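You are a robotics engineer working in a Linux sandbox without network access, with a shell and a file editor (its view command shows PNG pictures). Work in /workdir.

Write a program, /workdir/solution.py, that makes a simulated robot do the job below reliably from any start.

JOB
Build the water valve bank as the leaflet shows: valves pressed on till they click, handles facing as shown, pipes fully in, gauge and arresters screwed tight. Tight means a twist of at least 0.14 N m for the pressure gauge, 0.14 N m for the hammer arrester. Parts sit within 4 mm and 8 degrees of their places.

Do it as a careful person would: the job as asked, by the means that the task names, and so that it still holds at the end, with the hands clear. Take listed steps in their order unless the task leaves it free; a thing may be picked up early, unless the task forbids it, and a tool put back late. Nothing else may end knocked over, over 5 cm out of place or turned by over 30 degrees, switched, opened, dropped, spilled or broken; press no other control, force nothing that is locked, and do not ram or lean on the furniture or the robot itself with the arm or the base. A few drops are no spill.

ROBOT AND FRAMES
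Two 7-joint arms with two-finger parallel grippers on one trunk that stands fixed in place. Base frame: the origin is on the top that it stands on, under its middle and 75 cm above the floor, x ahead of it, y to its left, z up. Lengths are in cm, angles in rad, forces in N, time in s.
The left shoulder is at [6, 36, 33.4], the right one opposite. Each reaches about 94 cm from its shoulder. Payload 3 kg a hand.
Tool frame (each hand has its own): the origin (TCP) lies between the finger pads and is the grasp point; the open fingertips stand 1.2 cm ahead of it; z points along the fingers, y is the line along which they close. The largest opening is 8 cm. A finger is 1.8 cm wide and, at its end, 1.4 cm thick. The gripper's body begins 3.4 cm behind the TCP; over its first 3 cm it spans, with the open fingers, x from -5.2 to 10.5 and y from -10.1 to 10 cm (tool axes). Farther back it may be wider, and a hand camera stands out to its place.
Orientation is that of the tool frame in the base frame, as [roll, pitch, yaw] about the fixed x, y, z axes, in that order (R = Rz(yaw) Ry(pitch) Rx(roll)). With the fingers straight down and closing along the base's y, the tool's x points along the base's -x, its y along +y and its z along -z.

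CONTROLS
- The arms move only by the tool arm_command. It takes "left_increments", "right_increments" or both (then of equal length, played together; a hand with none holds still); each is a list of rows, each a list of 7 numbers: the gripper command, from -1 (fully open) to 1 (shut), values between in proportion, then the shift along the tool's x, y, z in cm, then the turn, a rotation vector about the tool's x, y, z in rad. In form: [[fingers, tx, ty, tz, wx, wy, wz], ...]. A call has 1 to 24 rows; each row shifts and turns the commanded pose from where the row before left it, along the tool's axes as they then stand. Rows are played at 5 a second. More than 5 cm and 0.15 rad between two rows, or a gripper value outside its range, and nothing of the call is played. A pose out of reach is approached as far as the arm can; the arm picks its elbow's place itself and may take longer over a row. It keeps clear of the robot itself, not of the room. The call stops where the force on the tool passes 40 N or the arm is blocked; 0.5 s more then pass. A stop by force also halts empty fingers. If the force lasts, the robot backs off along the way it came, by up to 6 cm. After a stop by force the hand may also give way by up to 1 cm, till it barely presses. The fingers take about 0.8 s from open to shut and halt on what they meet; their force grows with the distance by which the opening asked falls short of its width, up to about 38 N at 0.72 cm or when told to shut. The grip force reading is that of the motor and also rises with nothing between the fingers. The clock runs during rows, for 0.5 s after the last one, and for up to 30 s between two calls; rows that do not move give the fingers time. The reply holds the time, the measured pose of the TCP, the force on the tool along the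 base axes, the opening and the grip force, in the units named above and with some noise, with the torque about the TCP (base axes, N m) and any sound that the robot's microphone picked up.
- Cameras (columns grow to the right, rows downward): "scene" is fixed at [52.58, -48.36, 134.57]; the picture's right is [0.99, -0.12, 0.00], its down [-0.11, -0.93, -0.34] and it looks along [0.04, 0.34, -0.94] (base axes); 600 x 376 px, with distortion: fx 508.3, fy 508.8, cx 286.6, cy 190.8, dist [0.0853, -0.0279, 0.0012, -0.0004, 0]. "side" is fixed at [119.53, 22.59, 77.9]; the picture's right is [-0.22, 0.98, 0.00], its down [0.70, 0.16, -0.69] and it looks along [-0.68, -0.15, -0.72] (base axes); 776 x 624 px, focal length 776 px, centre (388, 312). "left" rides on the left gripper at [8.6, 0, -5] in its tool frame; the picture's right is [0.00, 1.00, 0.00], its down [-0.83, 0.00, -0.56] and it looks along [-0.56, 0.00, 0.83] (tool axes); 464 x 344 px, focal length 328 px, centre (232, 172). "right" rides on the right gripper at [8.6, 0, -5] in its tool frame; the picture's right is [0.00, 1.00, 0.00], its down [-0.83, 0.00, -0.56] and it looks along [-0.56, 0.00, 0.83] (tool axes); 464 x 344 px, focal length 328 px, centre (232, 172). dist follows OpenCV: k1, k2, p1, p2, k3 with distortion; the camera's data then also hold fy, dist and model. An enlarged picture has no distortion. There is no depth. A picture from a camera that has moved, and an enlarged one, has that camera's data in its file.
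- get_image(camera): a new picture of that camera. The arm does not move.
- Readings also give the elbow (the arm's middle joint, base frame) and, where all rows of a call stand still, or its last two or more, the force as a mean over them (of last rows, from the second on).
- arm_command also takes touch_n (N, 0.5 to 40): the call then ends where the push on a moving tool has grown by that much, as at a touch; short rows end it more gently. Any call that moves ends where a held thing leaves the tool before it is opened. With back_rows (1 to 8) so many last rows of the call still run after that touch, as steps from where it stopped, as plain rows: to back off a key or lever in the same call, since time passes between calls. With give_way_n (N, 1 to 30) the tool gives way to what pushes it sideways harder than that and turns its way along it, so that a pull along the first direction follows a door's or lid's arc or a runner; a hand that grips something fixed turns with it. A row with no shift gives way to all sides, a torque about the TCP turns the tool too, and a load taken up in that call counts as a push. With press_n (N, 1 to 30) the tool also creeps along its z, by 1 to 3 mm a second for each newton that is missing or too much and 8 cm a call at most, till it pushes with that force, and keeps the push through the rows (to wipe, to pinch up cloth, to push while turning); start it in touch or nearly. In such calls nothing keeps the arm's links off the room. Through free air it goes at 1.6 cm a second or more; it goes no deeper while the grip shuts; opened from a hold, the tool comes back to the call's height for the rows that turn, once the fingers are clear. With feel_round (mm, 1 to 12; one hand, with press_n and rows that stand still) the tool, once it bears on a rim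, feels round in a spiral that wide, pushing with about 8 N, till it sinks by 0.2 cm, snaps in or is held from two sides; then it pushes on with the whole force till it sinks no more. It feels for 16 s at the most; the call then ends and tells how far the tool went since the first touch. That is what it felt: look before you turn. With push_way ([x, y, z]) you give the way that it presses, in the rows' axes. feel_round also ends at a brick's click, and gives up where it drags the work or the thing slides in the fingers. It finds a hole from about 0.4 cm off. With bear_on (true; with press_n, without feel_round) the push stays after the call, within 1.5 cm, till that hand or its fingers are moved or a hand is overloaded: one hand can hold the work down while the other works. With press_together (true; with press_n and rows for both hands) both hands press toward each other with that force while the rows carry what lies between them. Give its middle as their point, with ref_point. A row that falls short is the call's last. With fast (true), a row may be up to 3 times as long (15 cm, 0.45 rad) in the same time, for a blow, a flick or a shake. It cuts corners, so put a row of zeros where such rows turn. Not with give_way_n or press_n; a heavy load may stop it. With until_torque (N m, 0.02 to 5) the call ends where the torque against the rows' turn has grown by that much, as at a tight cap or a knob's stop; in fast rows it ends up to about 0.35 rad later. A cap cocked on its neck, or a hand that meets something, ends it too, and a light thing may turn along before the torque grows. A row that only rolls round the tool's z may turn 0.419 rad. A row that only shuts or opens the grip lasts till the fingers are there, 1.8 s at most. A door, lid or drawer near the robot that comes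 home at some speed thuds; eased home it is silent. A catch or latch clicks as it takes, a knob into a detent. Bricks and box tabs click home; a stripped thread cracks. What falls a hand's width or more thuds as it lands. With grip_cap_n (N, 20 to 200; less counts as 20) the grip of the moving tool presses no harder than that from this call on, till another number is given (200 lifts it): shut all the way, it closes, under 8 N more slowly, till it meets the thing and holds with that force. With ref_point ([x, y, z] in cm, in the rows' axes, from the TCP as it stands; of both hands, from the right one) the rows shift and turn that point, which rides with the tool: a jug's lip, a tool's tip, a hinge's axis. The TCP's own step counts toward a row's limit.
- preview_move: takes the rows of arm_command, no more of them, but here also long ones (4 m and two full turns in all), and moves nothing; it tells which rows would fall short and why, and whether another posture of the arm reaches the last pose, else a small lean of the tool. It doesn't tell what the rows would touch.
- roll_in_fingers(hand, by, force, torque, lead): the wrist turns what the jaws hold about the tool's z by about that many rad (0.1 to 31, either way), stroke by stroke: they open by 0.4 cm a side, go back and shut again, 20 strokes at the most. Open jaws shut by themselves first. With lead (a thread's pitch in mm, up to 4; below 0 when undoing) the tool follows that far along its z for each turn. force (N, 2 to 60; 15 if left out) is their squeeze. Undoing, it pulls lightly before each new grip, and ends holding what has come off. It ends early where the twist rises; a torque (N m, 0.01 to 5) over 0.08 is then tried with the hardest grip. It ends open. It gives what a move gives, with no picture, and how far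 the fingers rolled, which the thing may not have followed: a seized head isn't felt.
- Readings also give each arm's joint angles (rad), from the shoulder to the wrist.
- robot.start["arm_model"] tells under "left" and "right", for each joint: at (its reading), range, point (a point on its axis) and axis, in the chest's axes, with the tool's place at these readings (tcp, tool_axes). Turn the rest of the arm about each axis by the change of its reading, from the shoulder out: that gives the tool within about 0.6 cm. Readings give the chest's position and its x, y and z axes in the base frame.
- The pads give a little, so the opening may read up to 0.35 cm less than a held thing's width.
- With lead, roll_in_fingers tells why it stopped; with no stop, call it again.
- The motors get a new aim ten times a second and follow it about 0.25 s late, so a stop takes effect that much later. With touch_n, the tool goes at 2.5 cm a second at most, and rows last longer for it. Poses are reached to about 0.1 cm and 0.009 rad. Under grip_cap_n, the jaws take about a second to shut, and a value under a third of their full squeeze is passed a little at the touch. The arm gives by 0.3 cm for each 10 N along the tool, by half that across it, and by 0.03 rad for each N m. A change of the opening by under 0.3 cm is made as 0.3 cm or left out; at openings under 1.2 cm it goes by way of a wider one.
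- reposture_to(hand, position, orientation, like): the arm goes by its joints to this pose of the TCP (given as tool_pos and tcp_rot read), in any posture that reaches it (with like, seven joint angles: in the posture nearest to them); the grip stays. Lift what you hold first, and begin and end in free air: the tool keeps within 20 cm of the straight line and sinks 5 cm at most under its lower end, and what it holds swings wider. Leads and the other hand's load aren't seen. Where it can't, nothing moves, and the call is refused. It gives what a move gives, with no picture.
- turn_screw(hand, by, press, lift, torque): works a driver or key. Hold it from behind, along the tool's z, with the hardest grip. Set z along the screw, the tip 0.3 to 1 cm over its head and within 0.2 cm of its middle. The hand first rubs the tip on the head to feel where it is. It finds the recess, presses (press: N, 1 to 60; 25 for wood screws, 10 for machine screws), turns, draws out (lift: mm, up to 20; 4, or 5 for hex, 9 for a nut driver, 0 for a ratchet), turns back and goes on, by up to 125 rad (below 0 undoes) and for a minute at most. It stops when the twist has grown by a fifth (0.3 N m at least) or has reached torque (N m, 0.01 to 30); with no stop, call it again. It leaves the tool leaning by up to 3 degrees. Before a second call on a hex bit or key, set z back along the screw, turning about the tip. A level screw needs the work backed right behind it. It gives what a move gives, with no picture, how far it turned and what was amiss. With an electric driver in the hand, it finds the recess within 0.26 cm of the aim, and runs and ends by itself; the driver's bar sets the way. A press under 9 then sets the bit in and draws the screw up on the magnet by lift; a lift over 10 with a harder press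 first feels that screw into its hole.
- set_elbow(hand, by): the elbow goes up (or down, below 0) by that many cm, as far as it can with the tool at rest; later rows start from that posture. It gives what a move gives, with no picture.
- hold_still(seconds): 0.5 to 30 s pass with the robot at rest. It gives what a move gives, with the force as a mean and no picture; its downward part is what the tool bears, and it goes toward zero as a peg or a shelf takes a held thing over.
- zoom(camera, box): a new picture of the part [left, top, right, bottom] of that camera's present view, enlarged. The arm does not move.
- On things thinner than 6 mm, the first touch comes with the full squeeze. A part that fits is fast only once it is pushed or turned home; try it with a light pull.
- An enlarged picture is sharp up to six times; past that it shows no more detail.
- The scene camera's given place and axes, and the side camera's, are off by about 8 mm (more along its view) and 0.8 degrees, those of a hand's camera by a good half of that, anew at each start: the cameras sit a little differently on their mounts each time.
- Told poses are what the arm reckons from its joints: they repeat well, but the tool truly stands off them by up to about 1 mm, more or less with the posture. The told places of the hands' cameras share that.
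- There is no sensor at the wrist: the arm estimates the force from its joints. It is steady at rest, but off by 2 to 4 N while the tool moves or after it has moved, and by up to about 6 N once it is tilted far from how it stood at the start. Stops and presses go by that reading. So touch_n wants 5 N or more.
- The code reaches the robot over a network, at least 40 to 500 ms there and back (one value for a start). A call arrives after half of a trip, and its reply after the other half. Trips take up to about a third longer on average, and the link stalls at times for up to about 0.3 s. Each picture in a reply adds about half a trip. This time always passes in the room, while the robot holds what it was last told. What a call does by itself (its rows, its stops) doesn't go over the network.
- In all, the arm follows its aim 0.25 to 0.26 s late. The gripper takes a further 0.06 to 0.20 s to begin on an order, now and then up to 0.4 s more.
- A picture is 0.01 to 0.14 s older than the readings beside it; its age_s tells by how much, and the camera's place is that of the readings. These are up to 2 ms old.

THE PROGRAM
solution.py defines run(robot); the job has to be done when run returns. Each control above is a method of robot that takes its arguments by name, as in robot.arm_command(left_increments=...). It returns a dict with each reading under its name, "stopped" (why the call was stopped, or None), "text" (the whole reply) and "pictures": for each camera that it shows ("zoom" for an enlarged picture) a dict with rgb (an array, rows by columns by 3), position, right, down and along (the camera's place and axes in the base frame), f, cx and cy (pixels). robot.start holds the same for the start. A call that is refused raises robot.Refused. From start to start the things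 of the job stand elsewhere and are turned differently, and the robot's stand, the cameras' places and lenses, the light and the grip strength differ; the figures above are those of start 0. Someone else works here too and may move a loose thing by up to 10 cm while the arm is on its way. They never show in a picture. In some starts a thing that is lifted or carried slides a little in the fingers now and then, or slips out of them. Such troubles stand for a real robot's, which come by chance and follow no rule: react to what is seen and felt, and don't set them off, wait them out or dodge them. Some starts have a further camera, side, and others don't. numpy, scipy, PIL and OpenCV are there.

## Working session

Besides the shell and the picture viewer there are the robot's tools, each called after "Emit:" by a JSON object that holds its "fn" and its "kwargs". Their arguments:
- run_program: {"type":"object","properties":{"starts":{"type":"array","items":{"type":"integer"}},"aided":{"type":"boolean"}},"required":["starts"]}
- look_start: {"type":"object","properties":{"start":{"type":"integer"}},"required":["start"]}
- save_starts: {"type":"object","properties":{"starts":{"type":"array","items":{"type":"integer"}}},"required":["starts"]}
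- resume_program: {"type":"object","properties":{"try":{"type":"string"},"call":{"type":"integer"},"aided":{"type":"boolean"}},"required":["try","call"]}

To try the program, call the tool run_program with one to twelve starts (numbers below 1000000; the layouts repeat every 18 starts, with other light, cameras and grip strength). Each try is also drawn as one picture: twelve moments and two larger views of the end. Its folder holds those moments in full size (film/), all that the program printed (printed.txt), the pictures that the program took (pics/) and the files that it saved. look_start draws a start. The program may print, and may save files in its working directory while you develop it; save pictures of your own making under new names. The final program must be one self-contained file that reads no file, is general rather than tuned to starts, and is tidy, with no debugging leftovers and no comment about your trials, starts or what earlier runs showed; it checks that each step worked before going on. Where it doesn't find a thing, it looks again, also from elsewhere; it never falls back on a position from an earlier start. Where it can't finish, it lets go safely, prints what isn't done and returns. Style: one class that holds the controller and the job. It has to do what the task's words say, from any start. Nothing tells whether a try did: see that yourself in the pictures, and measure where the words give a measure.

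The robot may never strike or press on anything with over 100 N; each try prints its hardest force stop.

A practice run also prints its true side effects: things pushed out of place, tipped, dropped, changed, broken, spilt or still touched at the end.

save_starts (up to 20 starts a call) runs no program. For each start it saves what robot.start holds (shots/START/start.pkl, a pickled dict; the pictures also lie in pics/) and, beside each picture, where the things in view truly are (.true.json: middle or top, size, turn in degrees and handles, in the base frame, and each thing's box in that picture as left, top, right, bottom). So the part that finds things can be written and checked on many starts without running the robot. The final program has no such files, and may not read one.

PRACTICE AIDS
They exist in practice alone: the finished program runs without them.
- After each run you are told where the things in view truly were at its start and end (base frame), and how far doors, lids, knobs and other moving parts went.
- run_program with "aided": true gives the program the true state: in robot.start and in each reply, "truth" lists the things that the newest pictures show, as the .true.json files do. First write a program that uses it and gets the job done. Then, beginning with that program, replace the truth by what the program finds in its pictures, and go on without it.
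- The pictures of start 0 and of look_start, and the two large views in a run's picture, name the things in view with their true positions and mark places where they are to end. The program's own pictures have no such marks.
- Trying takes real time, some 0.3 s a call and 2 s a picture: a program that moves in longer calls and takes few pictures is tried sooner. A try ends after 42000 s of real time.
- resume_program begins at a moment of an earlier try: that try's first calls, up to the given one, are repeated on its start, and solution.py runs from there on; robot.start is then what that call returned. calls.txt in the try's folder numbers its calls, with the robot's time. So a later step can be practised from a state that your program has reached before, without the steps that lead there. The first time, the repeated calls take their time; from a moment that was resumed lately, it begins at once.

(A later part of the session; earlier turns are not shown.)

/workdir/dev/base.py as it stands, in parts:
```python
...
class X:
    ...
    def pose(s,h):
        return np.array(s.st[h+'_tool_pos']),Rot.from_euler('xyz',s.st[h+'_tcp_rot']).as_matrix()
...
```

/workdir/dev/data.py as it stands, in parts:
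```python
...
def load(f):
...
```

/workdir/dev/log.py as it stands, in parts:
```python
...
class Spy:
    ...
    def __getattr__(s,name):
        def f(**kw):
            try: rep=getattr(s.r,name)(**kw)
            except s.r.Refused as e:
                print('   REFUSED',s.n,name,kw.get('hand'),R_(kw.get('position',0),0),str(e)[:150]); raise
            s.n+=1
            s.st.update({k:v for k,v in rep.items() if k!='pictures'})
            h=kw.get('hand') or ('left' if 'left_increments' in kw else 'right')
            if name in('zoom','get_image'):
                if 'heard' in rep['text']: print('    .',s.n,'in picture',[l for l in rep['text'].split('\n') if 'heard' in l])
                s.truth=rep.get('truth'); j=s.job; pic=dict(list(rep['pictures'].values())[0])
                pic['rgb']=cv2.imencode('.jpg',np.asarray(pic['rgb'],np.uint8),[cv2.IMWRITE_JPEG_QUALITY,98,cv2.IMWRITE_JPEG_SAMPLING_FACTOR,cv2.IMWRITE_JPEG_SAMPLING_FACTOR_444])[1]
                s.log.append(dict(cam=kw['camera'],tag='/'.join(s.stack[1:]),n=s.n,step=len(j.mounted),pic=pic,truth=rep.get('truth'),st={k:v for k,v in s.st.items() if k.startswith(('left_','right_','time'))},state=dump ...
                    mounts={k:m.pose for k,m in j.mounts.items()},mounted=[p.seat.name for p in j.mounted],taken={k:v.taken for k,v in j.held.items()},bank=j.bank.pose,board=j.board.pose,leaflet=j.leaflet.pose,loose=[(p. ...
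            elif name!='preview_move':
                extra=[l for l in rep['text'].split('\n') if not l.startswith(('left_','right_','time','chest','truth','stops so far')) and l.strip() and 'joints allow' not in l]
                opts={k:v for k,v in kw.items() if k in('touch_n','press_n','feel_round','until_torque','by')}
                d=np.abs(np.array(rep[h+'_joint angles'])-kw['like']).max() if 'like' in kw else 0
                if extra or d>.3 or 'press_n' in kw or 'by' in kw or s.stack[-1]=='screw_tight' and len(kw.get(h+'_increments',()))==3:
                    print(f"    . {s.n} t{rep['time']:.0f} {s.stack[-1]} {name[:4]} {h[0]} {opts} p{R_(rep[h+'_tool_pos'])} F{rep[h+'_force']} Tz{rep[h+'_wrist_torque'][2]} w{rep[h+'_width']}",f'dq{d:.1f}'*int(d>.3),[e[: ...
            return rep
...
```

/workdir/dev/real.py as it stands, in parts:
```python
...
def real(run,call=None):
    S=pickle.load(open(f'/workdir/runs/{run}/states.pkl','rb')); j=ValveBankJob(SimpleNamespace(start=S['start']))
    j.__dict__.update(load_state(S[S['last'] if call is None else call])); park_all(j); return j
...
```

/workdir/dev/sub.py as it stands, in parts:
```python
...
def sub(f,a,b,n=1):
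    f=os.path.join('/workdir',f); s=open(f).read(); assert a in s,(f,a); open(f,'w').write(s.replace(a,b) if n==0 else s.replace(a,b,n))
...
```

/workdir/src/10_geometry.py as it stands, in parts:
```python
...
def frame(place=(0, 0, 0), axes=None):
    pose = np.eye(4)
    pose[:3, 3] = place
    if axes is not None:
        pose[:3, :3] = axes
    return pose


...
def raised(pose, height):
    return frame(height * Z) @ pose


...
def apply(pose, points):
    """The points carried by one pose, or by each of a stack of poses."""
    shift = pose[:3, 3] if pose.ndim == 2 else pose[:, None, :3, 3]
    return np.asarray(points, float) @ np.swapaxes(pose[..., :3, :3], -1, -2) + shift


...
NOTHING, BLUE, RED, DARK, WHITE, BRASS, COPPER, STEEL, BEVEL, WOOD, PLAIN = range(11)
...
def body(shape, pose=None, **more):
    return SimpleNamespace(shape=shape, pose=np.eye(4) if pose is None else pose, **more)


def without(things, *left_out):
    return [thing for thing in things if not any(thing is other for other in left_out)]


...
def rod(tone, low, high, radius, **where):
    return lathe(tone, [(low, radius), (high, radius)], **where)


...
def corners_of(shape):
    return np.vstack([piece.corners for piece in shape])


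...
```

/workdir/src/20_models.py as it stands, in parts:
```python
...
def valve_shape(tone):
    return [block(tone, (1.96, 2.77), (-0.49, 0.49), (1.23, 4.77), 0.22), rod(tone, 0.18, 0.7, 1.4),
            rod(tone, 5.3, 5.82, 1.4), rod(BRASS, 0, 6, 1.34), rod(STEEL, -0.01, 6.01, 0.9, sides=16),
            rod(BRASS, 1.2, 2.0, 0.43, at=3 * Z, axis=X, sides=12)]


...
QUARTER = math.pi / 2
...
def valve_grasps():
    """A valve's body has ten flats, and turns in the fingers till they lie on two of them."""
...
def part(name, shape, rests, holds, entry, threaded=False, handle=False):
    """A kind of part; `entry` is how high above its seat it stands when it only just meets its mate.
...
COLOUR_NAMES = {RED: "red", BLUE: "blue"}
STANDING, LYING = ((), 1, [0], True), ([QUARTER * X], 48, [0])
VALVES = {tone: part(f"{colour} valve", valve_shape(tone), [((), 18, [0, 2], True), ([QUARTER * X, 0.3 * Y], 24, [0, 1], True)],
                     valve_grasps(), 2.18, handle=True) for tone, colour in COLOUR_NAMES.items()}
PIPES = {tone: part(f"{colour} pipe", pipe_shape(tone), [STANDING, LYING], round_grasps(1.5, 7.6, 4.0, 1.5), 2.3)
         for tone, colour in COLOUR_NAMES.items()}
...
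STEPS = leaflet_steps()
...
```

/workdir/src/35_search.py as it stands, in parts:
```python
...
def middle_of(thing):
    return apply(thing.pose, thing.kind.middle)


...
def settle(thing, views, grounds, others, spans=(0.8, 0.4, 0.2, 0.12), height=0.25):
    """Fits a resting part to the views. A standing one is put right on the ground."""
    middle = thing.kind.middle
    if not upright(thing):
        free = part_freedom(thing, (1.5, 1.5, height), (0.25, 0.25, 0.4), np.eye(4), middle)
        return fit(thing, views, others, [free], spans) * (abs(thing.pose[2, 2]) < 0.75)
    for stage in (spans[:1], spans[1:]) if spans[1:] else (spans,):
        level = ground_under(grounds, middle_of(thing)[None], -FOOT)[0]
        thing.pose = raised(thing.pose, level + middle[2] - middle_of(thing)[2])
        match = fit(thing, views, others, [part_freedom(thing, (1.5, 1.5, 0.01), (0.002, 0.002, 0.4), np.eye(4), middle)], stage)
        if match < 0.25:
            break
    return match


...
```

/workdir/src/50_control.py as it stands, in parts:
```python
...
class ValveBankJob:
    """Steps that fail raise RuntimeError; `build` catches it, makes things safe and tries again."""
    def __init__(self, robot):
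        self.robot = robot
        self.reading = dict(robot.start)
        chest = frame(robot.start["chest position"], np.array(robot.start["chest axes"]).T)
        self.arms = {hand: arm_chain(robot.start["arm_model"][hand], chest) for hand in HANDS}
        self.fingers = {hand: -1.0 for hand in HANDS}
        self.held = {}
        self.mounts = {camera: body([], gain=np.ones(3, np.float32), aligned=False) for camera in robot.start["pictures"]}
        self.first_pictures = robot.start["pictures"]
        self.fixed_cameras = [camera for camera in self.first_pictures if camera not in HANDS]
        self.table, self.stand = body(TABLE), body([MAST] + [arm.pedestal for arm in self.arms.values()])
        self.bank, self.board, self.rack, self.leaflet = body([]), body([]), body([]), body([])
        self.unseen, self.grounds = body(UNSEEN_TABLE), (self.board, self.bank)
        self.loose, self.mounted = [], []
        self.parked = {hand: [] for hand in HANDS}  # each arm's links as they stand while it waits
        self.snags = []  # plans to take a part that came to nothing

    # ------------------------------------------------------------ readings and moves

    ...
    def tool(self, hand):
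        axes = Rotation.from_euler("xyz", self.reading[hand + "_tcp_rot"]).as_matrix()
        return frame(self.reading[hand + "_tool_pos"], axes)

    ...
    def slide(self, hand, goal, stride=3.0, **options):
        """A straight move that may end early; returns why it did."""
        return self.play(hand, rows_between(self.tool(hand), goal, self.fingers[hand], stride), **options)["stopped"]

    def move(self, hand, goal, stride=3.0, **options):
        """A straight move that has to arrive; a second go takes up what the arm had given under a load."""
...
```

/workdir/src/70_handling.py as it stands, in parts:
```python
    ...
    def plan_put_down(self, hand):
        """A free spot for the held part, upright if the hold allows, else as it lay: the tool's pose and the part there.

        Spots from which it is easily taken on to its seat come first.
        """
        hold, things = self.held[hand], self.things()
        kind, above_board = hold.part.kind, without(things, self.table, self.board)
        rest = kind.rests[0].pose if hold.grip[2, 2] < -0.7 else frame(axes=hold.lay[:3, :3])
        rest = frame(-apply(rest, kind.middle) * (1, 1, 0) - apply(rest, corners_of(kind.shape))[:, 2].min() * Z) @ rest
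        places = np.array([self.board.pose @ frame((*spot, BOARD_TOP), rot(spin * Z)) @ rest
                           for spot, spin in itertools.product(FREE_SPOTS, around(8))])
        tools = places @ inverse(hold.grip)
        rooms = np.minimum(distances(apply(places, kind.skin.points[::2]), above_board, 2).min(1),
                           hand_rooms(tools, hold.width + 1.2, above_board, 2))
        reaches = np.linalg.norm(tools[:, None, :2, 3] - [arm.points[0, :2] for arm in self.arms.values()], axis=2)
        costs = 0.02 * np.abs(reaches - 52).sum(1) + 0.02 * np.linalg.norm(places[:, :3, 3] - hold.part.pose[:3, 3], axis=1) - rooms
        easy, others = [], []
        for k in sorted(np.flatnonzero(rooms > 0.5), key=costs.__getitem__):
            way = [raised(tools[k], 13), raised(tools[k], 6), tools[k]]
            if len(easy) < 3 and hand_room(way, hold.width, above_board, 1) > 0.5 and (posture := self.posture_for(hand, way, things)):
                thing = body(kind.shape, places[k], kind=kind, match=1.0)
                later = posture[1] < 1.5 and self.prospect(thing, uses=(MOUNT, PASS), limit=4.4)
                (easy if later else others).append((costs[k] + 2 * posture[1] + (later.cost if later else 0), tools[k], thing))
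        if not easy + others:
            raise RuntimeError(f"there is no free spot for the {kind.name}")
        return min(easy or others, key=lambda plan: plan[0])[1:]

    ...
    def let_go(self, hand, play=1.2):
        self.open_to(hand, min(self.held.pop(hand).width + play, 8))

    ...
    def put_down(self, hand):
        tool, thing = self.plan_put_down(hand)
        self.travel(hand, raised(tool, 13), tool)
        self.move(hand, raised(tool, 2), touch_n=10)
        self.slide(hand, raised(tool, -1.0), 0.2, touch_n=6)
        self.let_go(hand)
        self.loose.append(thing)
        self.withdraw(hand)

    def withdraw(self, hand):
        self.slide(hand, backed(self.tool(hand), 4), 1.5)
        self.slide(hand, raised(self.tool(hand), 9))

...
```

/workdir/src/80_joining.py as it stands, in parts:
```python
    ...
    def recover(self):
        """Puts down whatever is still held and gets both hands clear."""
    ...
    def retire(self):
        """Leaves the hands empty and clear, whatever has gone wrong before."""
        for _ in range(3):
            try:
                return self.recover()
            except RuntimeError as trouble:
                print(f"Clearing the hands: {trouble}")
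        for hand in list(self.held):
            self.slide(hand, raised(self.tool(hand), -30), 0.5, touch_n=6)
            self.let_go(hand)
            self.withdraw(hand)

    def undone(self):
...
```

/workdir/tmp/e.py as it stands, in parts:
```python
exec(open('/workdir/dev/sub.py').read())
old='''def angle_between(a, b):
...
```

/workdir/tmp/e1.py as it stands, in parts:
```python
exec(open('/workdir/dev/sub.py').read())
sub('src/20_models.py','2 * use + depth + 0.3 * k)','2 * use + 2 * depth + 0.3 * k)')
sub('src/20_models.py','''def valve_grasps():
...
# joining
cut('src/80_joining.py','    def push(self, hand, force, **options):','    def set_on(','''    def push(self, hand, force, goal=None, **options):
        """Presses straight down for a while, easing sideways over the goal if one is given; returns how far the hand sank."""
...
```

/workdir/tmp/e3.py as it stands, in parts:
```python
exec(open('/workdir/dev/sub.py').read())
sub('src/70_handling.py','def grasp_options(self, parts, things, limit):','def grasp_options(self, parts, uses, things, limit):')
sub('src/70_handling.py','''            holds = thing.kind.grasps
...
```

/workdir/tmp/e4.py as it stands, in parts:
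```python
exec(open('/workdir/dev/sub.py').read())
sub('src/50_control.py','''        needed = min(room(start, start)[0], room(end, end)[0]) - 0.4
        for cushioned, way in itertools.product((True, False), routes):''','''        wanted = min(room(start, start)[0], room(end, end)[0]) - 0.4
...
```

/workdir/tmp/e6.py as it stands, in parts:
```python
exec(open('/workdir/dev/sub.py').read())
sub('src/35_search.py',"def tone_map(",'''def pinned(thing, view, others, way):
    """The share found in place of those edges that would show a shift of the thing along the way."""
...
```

```bash
cd /workdir && ls runs/036_start288/pics | grep png | tr '\n' ' ' | tail -c 1200; echo; cat tmp/mont.py; python3 - <<'E'
import json,glob,numpy as np,cv2,sys
sys.path.insert(0,'tmp')
P=np.array([51.6,28.2,3.6]); out=[]
for f in sorted(glob.glob('runs/036_start288/pics/*.json')):
    n=int(f.split('/')[-1][:3])
    if not 212<=n<=341: continue
    d=json.load(open(f))
    if not out: print(d)
    v=P-np.array(d['position']); z=v@d['along']
    u=d['cx']+d['f']*(v@d['right'])/z; w=d['cy']+d['f']*(v@d['down'])/z
    im=cv2.imread(f[:-5]+'.png')
    if z>0 and 0<u<im.shape[1] and 0<w<im.shape[0]:
        s=int(d['f']/z*14)
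        c=cv2.resize(cv2.getRectSubPix(im,(s,s),(float(u),float(w))),(240,240),interpolation=cv2.INTER_CUBIC)
        cv2.putText(c,f.split('/')[-1][:-5],(3,14),0,.5,(0,255,0),1); out.append(c)
print(len(out))
out=out[:24]
while len(out)%6: out.append(out[0]*0)
cv2.imwrite('tmp/v288.png',np.vstack([np.hstack(out[i:i+6]) for i in range(0,len(out),6)]))
E
```

```text
_right.png 066_right.png 070_left.png 072_left.png 075_left.png 077_left.png 084_left.png 086_left.png 093_left.png 096_left.png 099_left.png 101_left.png 120_left.png 125_left.png 127_left.png 134_left.png 136_left.png 139_left.png 141_left.png 160_left.png 164_left.png 166_left.png 173_left.png 175_left.png 178_left.png 180_left.png 199_left.png 206_right.png 207_zoom.png 211_right.png 212_zoom.png 214_right.png 221_right.png 234_left.png 235_zoom.png 237_left.png 244_left.png 250_zoom.png 251_zoom.png 252_zoom.png 253_zoom.png 254_zoom.png 255_zoom.png 256_zoom.png 258_right.png 260_right.png 263_left.png 266_left.png 268_left.png 270_left.png 273_zoom.png 274_zoom.png 275_zoom.png 276_zoom.png 277_zoom.png 278_zoom.png 281_right.png 283_right.png 285_right.png 288_left.png 290_left.png 292_left.png 295_zoom.png 297_zoom.png 298_zoom.png 299_zoom.png 300_zoom.png 301_zoom.png 303_right.png 305_right.png 309_left.png 312_left.png 315_left.png 317_left.png 324_left.png 325_zoom.png 327_left.png 333_left.png 336_left.png 340_left.png 341_right.png 347_right.png 352_right.png 355_right.png 357_right.png 363_right.png 366_right.png 374_left.png 375_zoom.png 377_left.png 383_left.png 
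import sys, cv2, numpy as np
def mont(files, cols, out, scale=1.0):
    ims=[cv2.imread(f) if isinstance(f,str) else f for f in files]
    h=max(i.shape[0] for i in ims if i is not None); w=max(i.shape[1] for i in ims if i is not None)
    rows=(len(ims)+cols-1)//cols
    M=np.zeros((rows*h,cols*w,3),np.uint8)
    for k,i in enumerate(ims):
        if i is None: continue
        r,c=divmod(k,cols); M[r*h:r*h+i.shape[0],c*w:c*w+i.shape[1]]=i
    if scale!=1: M=cv2.resize(M,None,fx=scale,fy=scale,interpolation=cv2.INTER_AREA if scale<1 else cv2.INTER_CUBIC)
    cv2.imwrite(out,M)
if __name__=='__main__':
    mont(sys.argv[4:],int(sys.argv[2]),sys.argv[1],float(sys.argv[3]))
{'position': [34.18, 1.91, 25.3], 'right': [-0.7448, -0.6673, -0.0023], 'down': [-0.6326, 0.7049, 0.3207], 'along': [-0.2124, 0.2403, -0.9471], 'f': 1062.5, 'cx': 226.2, 'cy': 422.3, 'age_s': 0.044}
{'position': [35.68, 0.23, 16.74], 'right': [-0.7437, -0.6685, -0.001], 'down': [-0.635, 0.706, 0.3135], 'along': [-0.2089, 0.2339, -0.9496], 'f': 328.4, 'cx': 232.0, 'cy': 172.0, 'age_s': 0.025}
{'position': [36.99, -1.32, 23.09], 'right': [-0.7485, -0.6631, -0.0014], 'down': [-0.6302, 0.7107, 0.3127], 'along': [-0.2064, 0.2349, -0.9498], 'f': 328.4, 'cx': 232.0, 'cy': 172.0, 'age_s': 0.039}
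{'position': [53.1, 19.36, 23.32], 'right': [-0.9983, 0.0548, 0.0188], 'down': [0.0559, 0.8269, 0.5596], 'along': [0.0152, 0.5597, -0.8286], 'f': 328.4, 'cx': 232.0, 'cy': 172.0, 'age_s': 0.049}
23
```

View /workdir/tmp/v288.png

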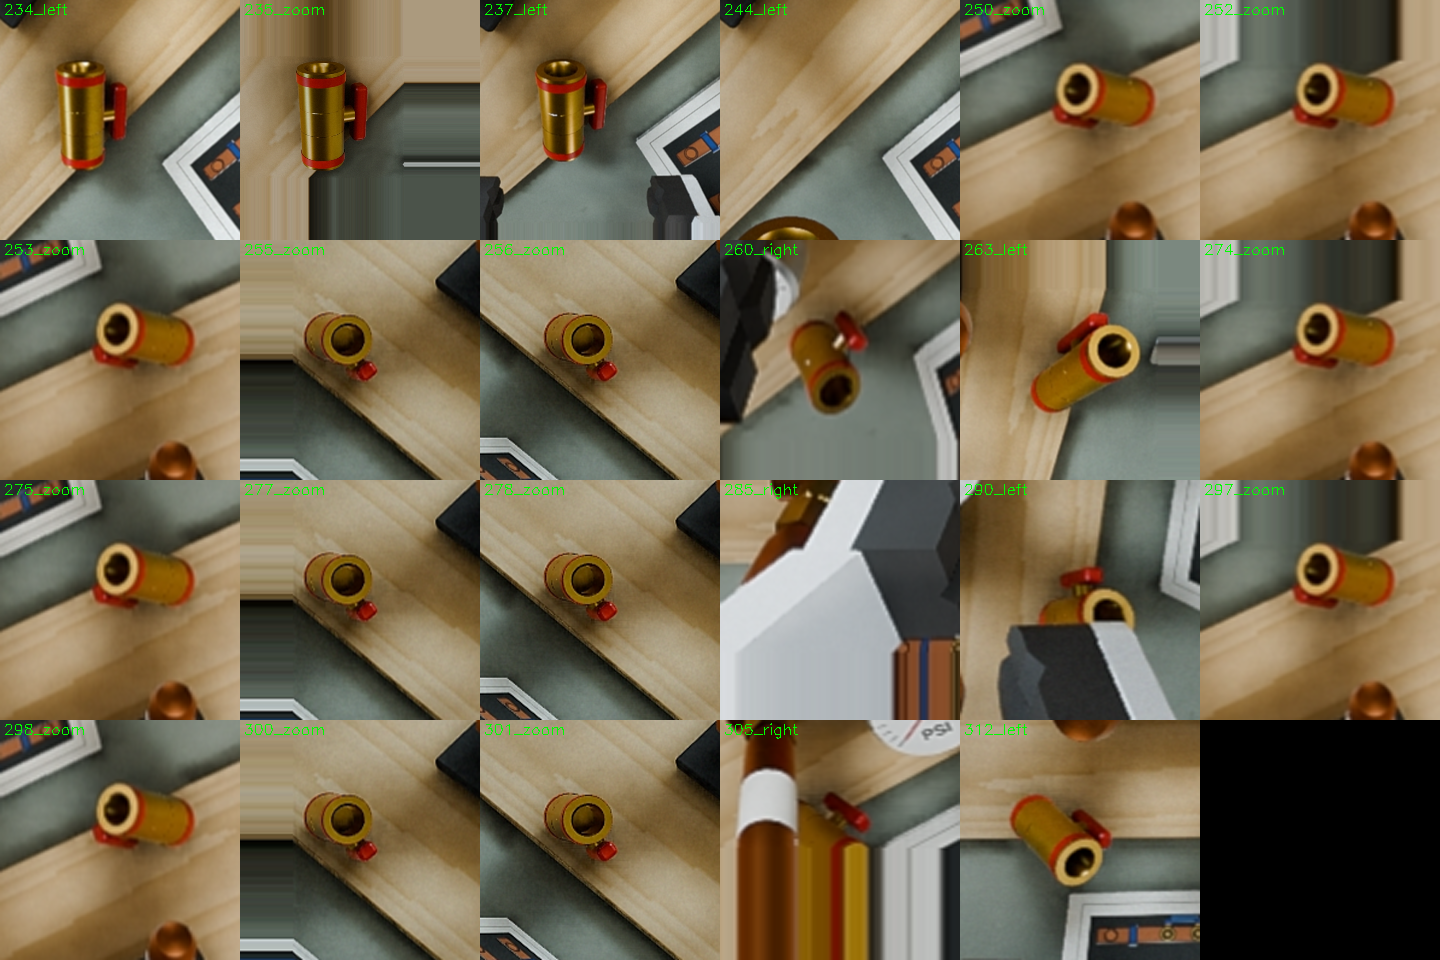

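```bash
cd /workdir && cp -r src src_bak_036 && python3 - <<'E'
exec(open('/workdir/dev/sub.py').read())
sub('src/20_models.py','''VALVES = {tone: part(f"{colour} valve", valve_shape(tone), [((), 18, [0, 2], True), ([QUARTER * X, 0.3 * Y], 24, [0, 1], True)],
                     valve_grasps(), 2.18, handle=True) for tone, colour in COLOUR_NAMES.items()}
''','''# A valve stands, lies, or leans on its handle.
VALVE_RESTS = [((), 18, [0, 2], True), ([QUARTER * X, 0.3 * Y], 24, [0, 1], True), ([0.71 * Y], 24, [0, 2])]
VALVES = {tone: part(f"{colour} valve", valve_shape(tone), VALVE_RESTS, valve_grasps(), 2.18, handle=True)
          for tone, colour in COLOUR_NAMES.items()}
''')
sub('src/35_search.py','(abs(thing.pose[2, 2]) < 0.75)','(abs(thing.pose[2, 2]) < (0.85 if thing.kind.handle else 0.75))')
sub('src/50_control.py','''        self.snags = []  # plans to take a part that came to nothing
''','''        self.snags = []  # plans to take a part that came to nothing
        self.blocked = []  # spots where something unseen kept a part from being put down
''')
sub('src/70_handling.py','''without(things, self.table, self.board)
''','''without(things, self.table, self.board) + self.blocked
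''')
sub('src/70_handling.py','''        self.move(hand, raised(tool, 2), touch_n=10)
''','''        self.blocked.append(body([rod(PLAIN, -3, 6, 4.0)], frame(middle_of(thing))))
        self.move(hand, raised(tool, 2), touch_n=10)
        self.blocked.pop()
''')
sub('src/80_joining.py','''        for _ in range(3):
            try:
                return self.recover()
            except RuntimeError as trouble:
                print(f"Clearing the hands: {trouble}")
        for hand in list(self.held):
            self.slide(hand, raised(self.tool(hand), -30), 0.5, touch_n=6)
            self.let_go(hand)
            self.withdraw(hand)
''','''        for last_resort in (False, False, False, True):
            try:
                for hand in list(self.held) if last_resort else []:
                    self.slide(hand, raised(self.tool(hand), -30), 0.5, touch_n=6)
                    self.let_go(hand)
                return self.recover()
            except RuntimeError as trouble:
                print(f"Clearing the hands: {trouble}")
''')
E
cat mk.sh tr.sh; python3 - <<'E'
exec(open('/workdir/dev/real.py').read())
k=VALVES[RED]
for r in k.rests: print(r.pose, apply(r.pose,k.middle+.7*X)+.9*Z, r.key, r.usual)
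pts=apply(k.rests[2].pose,corners_of(k.shape)); print(pts[np.argsort(pts[:,2])[:14]])
E
grep -n "def rod" -A8 src/10_geometry.py; grep -n "def body" -A5 src/*.py
```

```text
#!/bin/bash
cd /workdir; cat src/*.py "$@" > solution.py; python3 -c "import time; t=time.time(); import solution; print('import ok',round(time.time()-t,1))"
#!/bin/bash
# tr.sh run [from-call] [to-call]: compact trace
awk -v a=${2:-0} -v b=${3:-99999} '{n=""; if($1=="."||$1=="!!"||$1=="hold"||$1=="glance"||$1=="offset"||$1=="survey"||$1=="REFUSED")n=$2; if(n!="")c=n+0; if(c>=a&&c<=b)print}' /workdir/runs/$1/trace.txt | sed -e 's/stopped in row \([0-9]*\) ([a-z]* hand): the force on the tool changed by as much.*/TOUCH row \1/' -e 's/the [a-z]* tool went since the first touch/went/' -e 's/, /,/g' -e 's/it sank and bears again.*/SANK/' -e "s/'//g" | cut -c1-${W:-210}
[[1.   0.   0.   0.  ]
 [0.   1.   0.   0.  ]
 [0.   0.   1.   0.01]
 [0.   0.   0.   1.  ]] [0.7   0.    3.915] 2 True
[[ 0.955  0.296  0.     0.   ]
 [ 0.     0.    -1.     0.   ]
 [-0.296  0.955  0.     1.405]
 [ 0.     0.     0.     1.   ]] [ 0.669 -3.005  2.098] 2 True
[[ 0.758  0.     0.652  0.   ]
 [ 0.     1.     0.     0.   ]
 [-0.652  0.     0.758  0.877]
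 [ 0.     0.     0.     1.   ]] [2.49 0.   3.6 ] 2 False
[[ 1.021  0.     0.   ]
 [ 0.986  0.348  0.03 ]
 [ 0.986 -0.348  0.03 ]
 [ 1.184  0.     0.097]
 [ 2.895 -0.27   0.097]
 [ 2.895  0.27   0.097]
 [ 0.884  0.673  0.118]
 [ 0.884 -0.673  0.118]
 [ 1.147  0.364  0.128]
 [ 1.147 -0.364  0.128]
 [ 2.736  0.27   0.148]
 [ 2.736 -0.27   0.148]
 [ 3.046 -0.27   0.171]
 [ 3.046  0.27   0.171]]
127:def rod(tone, low, high, radius, **where):
128-    return lathe(tone, [(low, radius), (high, radius)], **where)
129-
130-
131-def capsule(radius, *centres):
132-    ways = [unit(way) for way in itertools.product((-1, 0, 1), repeat=3) if any(way)]
133-    return solid(PLAIN, [centre + radius * way for centre in centres for way in ways])
134-
135-
src/10_geometry.py:85:def body(shape, pose=None, **more):
src/10_geometry.py-86-    return SimpleNamespace(shape=shape, pose=np.eye(4) if pose is None else pose, **more)
src/10_geometry.py-87-
src/10_geometry.py-88-
src/10_geometry.py-89-def without(things, *left_out):
src/10_geometry.py-90-    return [thing for thing in things if not any(thing is other for other in left_out)]
```

```bash
cd /workdir && diff -r src_bak_036 src; cmp solution.py tmp/solution_clean_036.py && echo "solution.py still the run-036 build"; sed -n 196,216p runs/036_start288/calls.txt; head -3 runs/036_start288/calls.txt
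```

```text
diff -r src_bak_036/20_models.py src/20_models.py
144,145c144,147
< VALVES = {tone: part(f"{colour} valve", valve_shape(tone), [((), 18, [0, 2], True), ([QUARTER * X, 0.3 * Y], 24, [0, 1], True)],
<                      valve_grasps(), 2.18, handle=True) for tone, colour in COLOUR_NAMES.items()}
---
> # A valve stands, lies, or leans on its handle.
> VALVE_RESTS = [((), 18, [0, 2], True), ([QUARTER * X, 0.3 * Y], 24, [0, 1], True), ([0.71 * Y], 24, [0, 2])]
> VALVES = {tone: part(f"{colour} valve", valve_shape(tone), VALVE_RESTS, valve_grasps(), 2.18, handle=True)
>           for tone, colour in COLOUR_NAMES.items()}
diff -r src_bak_036/35_search.py src/35_search.py
115c115
<         return fit(thing, views, others, [free], spans) * (abs(thing.pose[2, 2]) < 0.75)
---
>         return fit(thing, views, others, [free], spans) * (abs(thing.pose[2, 2]) < (0.85 if thing.kind.handle else 0.75))
diff -r src_bak_036/50_control.py src/50_control.py
41a42
>         self.blocked = []  # spots where something unseen kept a part from being put down
diff -r src_bak_036/70_handling.py src/70_handling.py
75c75
<         kind, above_board = hold.part.kind, without(things, self.table, self.board)
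---
>         kind, above_board = hold.part.kind, without(things, self.table, self.board) + self.blocked
205a206
>         self.blocked.append(body([rod(PLAIN, -3, 6, 4.0)], frame(middle_of(thing))))
206a208
>         self.blocked.pop()
diff -r src_bak_036/80_joining.py src/80_joining.py
171c171
<         for _ in range(3):
---
>         for last_resort in (False, False, False, True):
172a173,175
>                 for hand in list(self.held) if last_resort else []:
>                     self.slide(hand, raised(self.tool(hand), -30), 0.5, touch_n=6)
>                     self.let_go(hand)
176,179d178
<         for hand in list(self.held):
<             self.slide(hand, raised(self.tool(hand), -30), 0.5, touch_n=6)
<             self.let_go(hand)
<             self.withdraw(hand)
solution.py still the run-036 build
196 660.9 s reposture_to
197 664.5 s reposture_to
198 665.6 s arm_command
199 665.8 s get_image
200 667.0 s zoom
201 668.4 s arm_command
202 668.6 s get_image
203 672.0 s arm_command
204 673.9 s arm_command
205 675.7 s arm_command
206 677.0 s arm_command
207 678.5 s arm_command
208 678.7 s get_image
209 685.9 s reposture_to
210 687.3 s arm_command
211 688.6 s arm_command
212 689.9 s arm_command
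213 693.3 s reposture_to
214 693.5 s zoom
215 694.0 s zoom
216 694.3 s zoom
1 1.3 s arm_command
2 3.5 s reposture_to
3 4.8 s arm_command
```

```bash
cd /workdir && cat > tmp/hook288.py <<'E'

# ======== dev only: resume a clean run whose screwed parts are on already
_find_bank=ValveBankJob.find_bank
def find_bank_resumed(self):
    _find_bank(self)
    for seat in STEPS[:3]:
        self.mounted.append(body(seat.kind.shape,self.bank.pose@seat.pose,kind=seat.kind,seat=seat,place=seat.pose,right=True,doubts=0,clicked=False,match=1.0))
ValveBankJob.find_bank=find_bank_resumed
_put_board=ValveBankJob.put_board
def put_board_resumed(self,pose):
    _put_board(self,pose)
    for t in self.mounted: t.pose=pose@t.place
ValveBankJob.put_board=put_board_resumed
E
./mk.sh dev/log.py tmp/hook288.py
```

```text
import ok 1.4
```

Emit:
{"fn": "resume_program", "kwargs": {"try": "036_start288", "call": 213}}

```text
start 288: the program ran to its end; ended at 703 s after 6 calls; force stops 0; side effects: none; picture: runs/037_start288/film.png
truly, at the start (base frame, cm): blue pipe middle [73.0, 15.4, 5.9], turned 45.0 degrees; blue pipe middle [80.0, 22.5, 5.9], turned 45.0 degrees; blue pipe middle [72.7, 22.8, 5.9], turned 45.0 degrees; blue pipe middle [76.5, 19.0, 5.9], turned 45.0 degrees; red pipe middle [69.1, 19.3, 5.9], turned 45.0 degrees; red pipe middle [76.2, 26.3, 5.9], turned 45.0 degrees; red pipe middle [81.4, 27.8, 5.9], turned 45.0 degrees; blue valve middle [33.3, -30.2, 1.8], turned -113.0 degrees; blue valve middle [41.6, 15.5, 2.0], turned 54.0 degrees; blue valve middle [26.9, -13.3, 2.0], turned 42.0 degrees; blue valve middle [28.6, -21.4, 2.0], turned 125.0 degrees; red valve middle [21.1, -18.7, 2.0], turned 29.0 degrees; red valve middle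 [32.1, 4.3, 2.0], turned 132.0 degrees; red valve middle [25.3, -3.1, 2.0], turned 89.0 degrees; pressure gauge middle [71.3, 37.4, 3.3], turned -130.0 degrees; hammer arrester middle [64.5, 23.5, 5.8], turned 45.0 degrees
truly, at the end (base frame, cm): blue pipe middle [73.0, 15.4, 5.9], turned 45.0 degrees; blue pipe middle [80.0, 22.5, 5.9], turned 45.0 degrees; blue pipe middle [72.7, 22.8, 5.9], turned 45.0 degrees; blue pipe middle [76.5, 19.0, 5.9], turned 45.0 degrees; red pipe middle [69.1, 19.3, 5.9], turned 45.0 degrees; red pipe middle [76.2, 26.3, 5.9], turned 45.0 degrees; red pipe middle [81.4, 27.7, 5.9], turned 45.0 degrees; blue valve middle [33.4, -30.2, 1.8], turned -114.0 degrees; blue valve middle [41.6, 15.5, 2.0], turned 54.0 degrees; blue valve middle [26.9, -13.3, 2.0], turned 42.0 degrees; blue valve middle [28.5, -21.4, 2.0], turned 125.0 degrees; red valve middle [21.1, -18.7, 2.0], turned 29.0 degrees; red valve middle [52.2, 28.5, 3.6], turned 128.0 degrees; red valve middle [25.3, -3.1, 2.0], turned 89.0 degrees; pressure gauge middle [51.5, 12.4, 8.9], turned -144.0 degrees; hammer arrester middle [63.7, 11.7, 11.4], turned 60.0 degrees
troubles 0 []
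KeyError: 'left'
cpu 2 {}
```

Emit:
{"fn": "save_starts", "kwargs": {"starts": [288]}}

```text
shots/288: start.pkl, pics/000_scene.true.json, pics/000_right.true.json, pics/000_left.true.json, pics/000_side.true.json
```

```bash
cd /workdir && cat runs/037_start288/trace.txt | tail -12; cat >> tmp/hook288.py <<'E'
_init=ValveBankJob.__init__
def init_resumed(self,robot):
    now=dict(robot.start); robot.start=pickle.load(open('/workdir/shots/288/start.pkl','rb'))
    _init(self,robot); self.reading.update({k:v for k,v in now.items() if k.startswith(('left_','right_','time'))})
ValveBankJob.__init__=init_resumed
E
./mk.sh dev/log.py tmp/hook288.py
```

```text
  File "solution.py", line 1338, in find_bank
    pose = next((pose for view in views() if (pose := manifold_in(view)) is not None), None)
  File "solution.py", line 1338, in <genexpr>
    pose = next((pose for view in views() if (pose := manifold_in(view)) is not None), None)
                                  ~~~~~^^
  File "solution.py", line 1335, in views
    yield self.look(hand)
          ~~~~~~~~~^^^^^^
  File "solution.py", line 1300, in look
    return view_of(picture, self.mounts[camera], screens)
                            ~~~~~~~~~~~^^^^^^^^
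KeyError: 'left'
import ok 1.1
```

Emit:
{"fn": "resume_program", "kwargs": {"try": "036_start288", "call": 213}}

```text
start 288: the program ran to its end; ended at 2100 s after 769 calls; force stops 0; side effects: none; picture: runs/039_start288/film.png
truly, at the start (base frame, cm): blue pipe middle [73.0, 15.4, 5.9], turned 45.0 degrees; blue pipe middle [80.0, 22.5, 5.9], turned 45.0 degrees; blue pipe middle [72.7, 22.8, 5.9], turned 45.0 degrees; blue pipe middle [76.5, 19.0, 5.9], turned 45.0 degrees; red pipe middle [69.1, 19.3, 5.9], turned 45.0 degrees; red pipe middle [76.2, 26.3, 5.9], turned 45.0 degrees; red pipe middle [81.4, 27.8, 5.9], turned 45.0 degrees; blue valve middle [33.3, -30.2, 1.8], turned -113.0 degrees; blue valve middle [41.6, 15.5, 2.0], turned 54.0 degrees; blue valve middle [26.9, -13.3, 2.0], turned 42.0 degrees; blue valve middle [28.6, -21.4, 2.0], turned 125.0 degrees; red valve middle [21.1, -18.7, 2.0], turned 29.0 degrees; red valve middle [32.1, 4.3, 2.0], turned 132.0 degrees; red valve middle [25.3, -3.1, 2.0], turned 89.0 degrees; pressure gauge middle [71.3, 37.4, 3.3], turned -130.0 degrees; hammer arrester middle [64.5, 23.5, 5.8], turned 45.0 degrees
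truly, at the end (base frame, cm): blue pipe middle [49.0, -3.5, 15.2], turned 123.0 degrees; blue pipe middle [45.1, -7.4, 15.2], turned 31.0 degrees; blue pipe middle [56.6, 4.3, 15.2], turned 1.0 degrees; blue pipe middle [52.8, 0.4, 15.2], turned -30.0 degrees; red pipe middle [46.2, 6.9, 15.2], turned -111.0 degrees; red pipe middle [42.3, 3.0, 15.2], turned 1.0 degrees; red pipe middle [38.5, -1.0, 15.2], turned 0.0 degrees; blue valve middle [57.2, 3.9, 9.5], turned 43.0 degrees; blue valve middle [49.5, -4.0, 9.5], turned 46.0 degrees; blue valve middle [45.6, -7.9, 9.5], turned 45.0 degrees; blue valve middle [53.3, 0.0, 9.5], turned 45.0 degrees; red valve middle [46.8, 6.4, 9.5], turned 46.0 degrees; red valve middle [42.9, 2.5, 9.5], turned 46.0 degrees; red valve middle [39.0, -1.4, 9.5], turned 46.0 degrees; pressure gauge middle [51.6, 12.4, 8.9], turned -144.0 degrees; hammer arrester middle [63.8, 11.7, 11.4], turned 61.0 degrees
troubles 2 ['127 fetch/pick/check_hold the red valve is not in the left hand as it should be fit 0.02', '415 fetch/put_down/travel the left arm did not get through (stopped (left hand): the held thing left the']
The valve bank is built.
cpu 254 {'survey': 59, 'plan_pick': 64}
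```

```bash
cd /workdir && W=200 ./tr.sh 039_start288 0 200 | head -70; echo ...; W=200 ./tr.sh 039_start288 395 470 | head -40
```

```text
  bank [0.1,0.3,-0.0] 0.0092 {scene: True,right: [-0.06,0.41,-0.58],left: [0.04,0.24,0.42],side: True} leaflet [-2.5,21.9] True
  survey 67 missing [] [(rv,[17.7,15.8,4.2],0.71)] 35s
== red valve at port 1 call 67 t799.1 cpu 48
  plan (left,blue valve,[-0.3,14.1,2.3],use,1,w,4.15,np.float64(5.75),lean,0.03,cost,4.08) 0.9s
  plan None 0.0s
  plan None 0.0s
  plan (left,red valve,[-24.8,12.1,2.3],use,1,w,4.15,np.float64(5.75),lean,0.01,cost,3.58) 1.0s
  glance 71 True  loose 14 of 14
  glance 74 True  loose 14 of 14
  hold 80 pick m[0.85,0.89,0.89,0.08,0.09] w4.11 tcp[0.5,0.16,1.93] ax[-1.0,-0.003,0.019] 
  meeting ([-23.6,3.4,14.9],0.03,0.0) 3.7s
    . 81 t858 travel repo l {} p[32.21,-8.98,21.89] F[1.8,0.9,0.6] Tz-0.37 w4.11 dq0.4 []
  hold 83 hand_over m[0.8,0.86,0.1,0.11,0.13] w4.11 tcp[0.56,0.03,2.03] ax[-1.0,0.007,0.023] 
  hold 87 hand_over m[0.68,0.76,0.09,0.13,0.11] w4.11 tcp[0.58,0.07,1.98] ax[-1.0,-0.007,0.019] 
  hold 94 hand_over m[0.84,0.87,0.84,0.14,0.16] w2.68 tcp[0.01,-0.04,5.42] ax[0.0,0.002,-1.0] 
  hold 98 aim m[0.67,0.97] SLID w2.68 tcp[0.02,0.06,5.31] ax[-0.003,0.0,-1.0] 
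   aim m[0.93] part-seat [-0.07,-0.05,12.77] bank [0.09,0.26] 0.4 spin [0.003,-0.001,0.271]
  hold 101 aim m[0.94] w2.68 tcp[0.01,0.04,5.33] ax[-0.002,0.002,-1.0] 
   aim m[0.92] part-seat [-0.03,0.03,5.16] bank [0.06,0.21] 0.4 spin [0.002,0.001,-0.008]
  hold 103 aim m[0.95] w2.68 tcp[-0.02,0.04,5.33] ax[-0.003,0.002,-1.0] 
   aim m[0.94] part-seat [0.03,-0.05,3.43] bank [0.07,0.2] 0.4 spin [0.002,0.0,0.006]
    . 105 t897 set_on arm_ r {touch_n: 6} p[38.43,-0.87,12.96] F[1.9,-0.4,-1.4] Tz-0.1 w2.68  ["TOUCH row 8
    . 106 t899 set_on arm_ r {press_n: 24} p[38.45,-0.84,11.95] F[-3.0,-8.1,23.5] Tz-0.12 w2.68  [heard: snap]
    . 107 t901 press_home arm_ r {press_n: 30} p[38.46,-0.83,11.94] F[-4.1,-9.6,28.6] Tz-0.11 w2.68  []
    . 108 t904 press_home arm_ r {press_n: 5} p[38.44,-0.83,11.94] F[3.5,-1.5,4.6] Tz-0.09 w2.68  []
  hold 109 aim m[0.9] w2.68 tcp[-0.02,0.07,5.31] ax[-0.014,0.0,-1.0] 
   aim m[0.9] part-seat [0.06,-0.02,0.08] bank [0.05,0.18] 0.4 spin [0.01,0.001,0.004]
  offset 112 red valve at port 1 m[0.94] 0.90 z0.13 spin-1.1 
== red valve at port 2 call 113 t908.7 cpu 59
  plan (left,blue valve,[-0.3,14.1,2.3],use,1,w,4.15,np.float64(5.75),lean,0.03,cost,4.08) 0.9s
  plan None 0.0s
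  plan None 0.0s
  plan (left,red valve,[17.7,15.8,4.2],use,2,w,2.7,np.float64(4.3),lean,0.13,cost,4.5) 2.6s
  glance 118 True  loose 13 of 13
  glance 121 True  loose 13 of 13
    . 125 t933 pick arm_ l {} p[51.47,28.17,8.9] F[2.2,0.9,-0.3] Tz-0.24 w0.0  [stopped in row 3 (left hand): the held thing left the tool; the commanded pose is now the measured one]
   !! 127 fetch/pick/check_hold the red valve is not in the left hand as it should be fit 0.02
red valve at port 2: the red valve is not in the left hand as it should be
  survey 153 missing [] [] 15s
== red valve at port 2 call 153 t972.7 cpu 81
  plan (left,blue valve,[-0.3,14.1,2.3],use,1,w,4.15,np.float64(5.75),lean,0.02,cost,4.06) 1.0s
  plan None 0.0s
  plan None 0.0s
  plan (right,red valve,[16.6,13.1,2.3],use,2,w,6.0,np.float64(7.6),lean,0.01,cost,5.38) 6.1s
  glance 157 True  loose 13 of 13
  glance 160 True  loose 13 of 13
  hold 166 pick m[0.9,0.92,0.94,0.89,0.87] w6.31 tcp[-0.02,-0.03,2.83] ax[-0.001,-1.0,0.002] 
  plan None 0.8s
  plan None 0.7s
  plan None 0.9s
  plan (right,red valve,[-18.9,12.1,2.3],use,1,w,4.15,np.float64(5.75),lean,0.02,cost,3.57) 0.5s
  plan None 0.5s
  plan (right,red valve,[-22.3,12.1,2.3],use,1,w,4.15,np.float64(5.75),lean,0.02,cost,3.72) 0.5s
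  plan None 0.8s
  plan (left,red valve,[-22.3,12.1,2.3],use,1,w,4.15,np.float64(5.75),lean,0.03,cost,4.27) 1.0s
    . 169 t1038 put_down arm_ r {touch_n: 6} p[29.16,0.38,2.29] F[0.3,-0.6,3.6] Tz-0.04 w6.31  ["TOUCH row 12
  put [-18.9,12.1,2.3] 0.0
  plan (left,blue valve,[-0.3,14.1,2.3],use,1,w,4.15,np.float64(5.75),lean,0.02,cost,4.06) 1.0s
  plan None 0.0s
  plan None 0.0s
  plan (right,red valve,[-18.9,12.1,2.3],use,1,w,4.15,np.float64(5.75),lean,0.02,cost,3.56) 1.0s
  glance 175 True  loose 13 of 13
  glance 178 True  loose 13 of 13
  hold 184 pick m[0.87,0.88,0.89,0.15,0.06] w4.09 tcp[0.61,0.14,1.96] ax[-1.0,-0.002,0.012] 
  meeting ([-25.3,1.7,15.1],0.11,0.0) 0.8s
  hold 187 hand_over m[0.6,0.64,0.62,0.07,0.16] w4.09 tcp[0.61,0.17,1.88] ax[-1.0,-0.018,0.002] 
  hold 191 hand_over m[0.64,0.63,0.63,0.09,0.12] w4.09 tcp[0.61,0.18,1.88] ax[-1.0,-0.019,0.003] 
  hold 198 hand_over m[0.76,0.87,0.89,0.88,0.9] SLID w2.64 tcp[-0.22,-0.07,5.71] ax[0.005,0.014,-1.0] 
...
    . 395 t1444 press_home arm_ r {press_n: 5} p[48.91,-3.36,11.81] F[0.8,1.7,2.3] Tz-0.17 w2.68  []
  hold 396 aim m[0.98] w2.68 tcp[-0.02,0.08,5.2] ax[-0.016,0.001,-1.0] 
   aim m[0.91] part-seat [0.04,-0.02,0.06] bank [0.09,0.29] 0.6 spin [0.002,-0.001,0.002]
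  offset 399 blue valve at port 2 m[0.92] 0.98 z0.07 spin-0.1 
== blue valve at port 3 call 400 t1448.8 cpu 157
  plan None 0.0s
  plan None 0.0s
  plan (left,blue valve,[-35.1,-3.4,2.3],use,2,w,6.0,np.float64(7.6),lean,0.01,cost,4.46) 1.7s
  glance 405 True  loose 9 of 9
  glance 408 True  loose 9 of 9
  hold 414 pick m[0.86,0.87,0.87,0.07,0.08] w6.0 tcp[-0.11,0.29,3.04] ax[-0.001,-1.0,-0.002] 
  plan None 1.3s
  plan (left,blue valve,[-32.4,-2.7,2.3],use,1,w,4.15,np.float64(5.75),lean,0.0,cost,3.36) 0.4s
  plan None 0.8s
  plan (left,blue valve,[-22.3,12.1,2.3],use,1,w,4.15,np.float64(5.75),lean,0.0,cost,4.15) 0.8s
  plan None 1.2s
  plan (right,blue valve,[-25.7,14.6,2.3],use,1,w,4.15,np.float64(5.75),lean,0.0,cost,3.77) 0.6s
    . 415 t1485 travel repo l {} p[29.21,-21.12,15.42] F[2.9,0.4,-0.7] Tz-0.27 w0.58 dq2.2 [heard: thud,stopped (left hand): the held thing left the tool; the commanded pose is now the measured one]
   !! 415 fetch/put_down/travel the left arm did not get through (stopped (left hand): the held thing left the tool; the commanded pose is now the measured one) fit 0.08
blue valve at port 3: the left arm did not get through (stopped (left hand): the held thing left the tool; the commanded pose is now the measured one)
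  survey 442 missing [] [] 9s
== blue valve at port 3 call 442 t1526.0 cpu 178
  plan None 0.0s
  plan None 0.0s
  plan (left,blue valve,[-34.4,-2.5,2.3],use,2,w,6.0,np.float64(7.6),lean,0.03,cost,4.48) 2.2s
  glance 446 True  loose 9 of 9
  glance 449 True  loose 9 of 9
  hold 455 pick m[0.86,0.87,0.85,0.06,0.07] w6.0 tcp[0.1,0.21,2.93] ax[-0.002,-1.0,-0.002] 
  plan None 0.9s
  plan None 1.3s
  plan (left,blue valve,[-32.4,5.2,2.3],use,1,w,4.15,np.float64(5.75),lean,0.01,cost,3.44) 0.4s
  plan (left,blue valve,[-22.3,12.1,2.3],use,1,w,4.15,np.float64(5.75),lean,0.03,cost,4.21) 0.9s
  plan None 0.7s
  plan (left,blue valve,[-32.4,-2.7,2.3],use,1,w,4.15,np.float64(5.75),lean,0.01,cost,3.45) 0.4s
    . 458 t1575 put_down arm_ l {touch_n: 6} p[24.64,-14.08,2.59] F[3.5,0.5,1.8] Tz0.02 w6.0  ["TOUCH row 11
  put [-32.4,5.2,2.3] 0.0
  plan None 0.0s
  plan None 0.0s
  plan (left,blue valve,[-32.4,5.2,2.3],use,1,w,4.15,np.float64(5.75),lean,0.01,cost,3.44) 0.6s
  glance 464 True  loose 9 of 9
```

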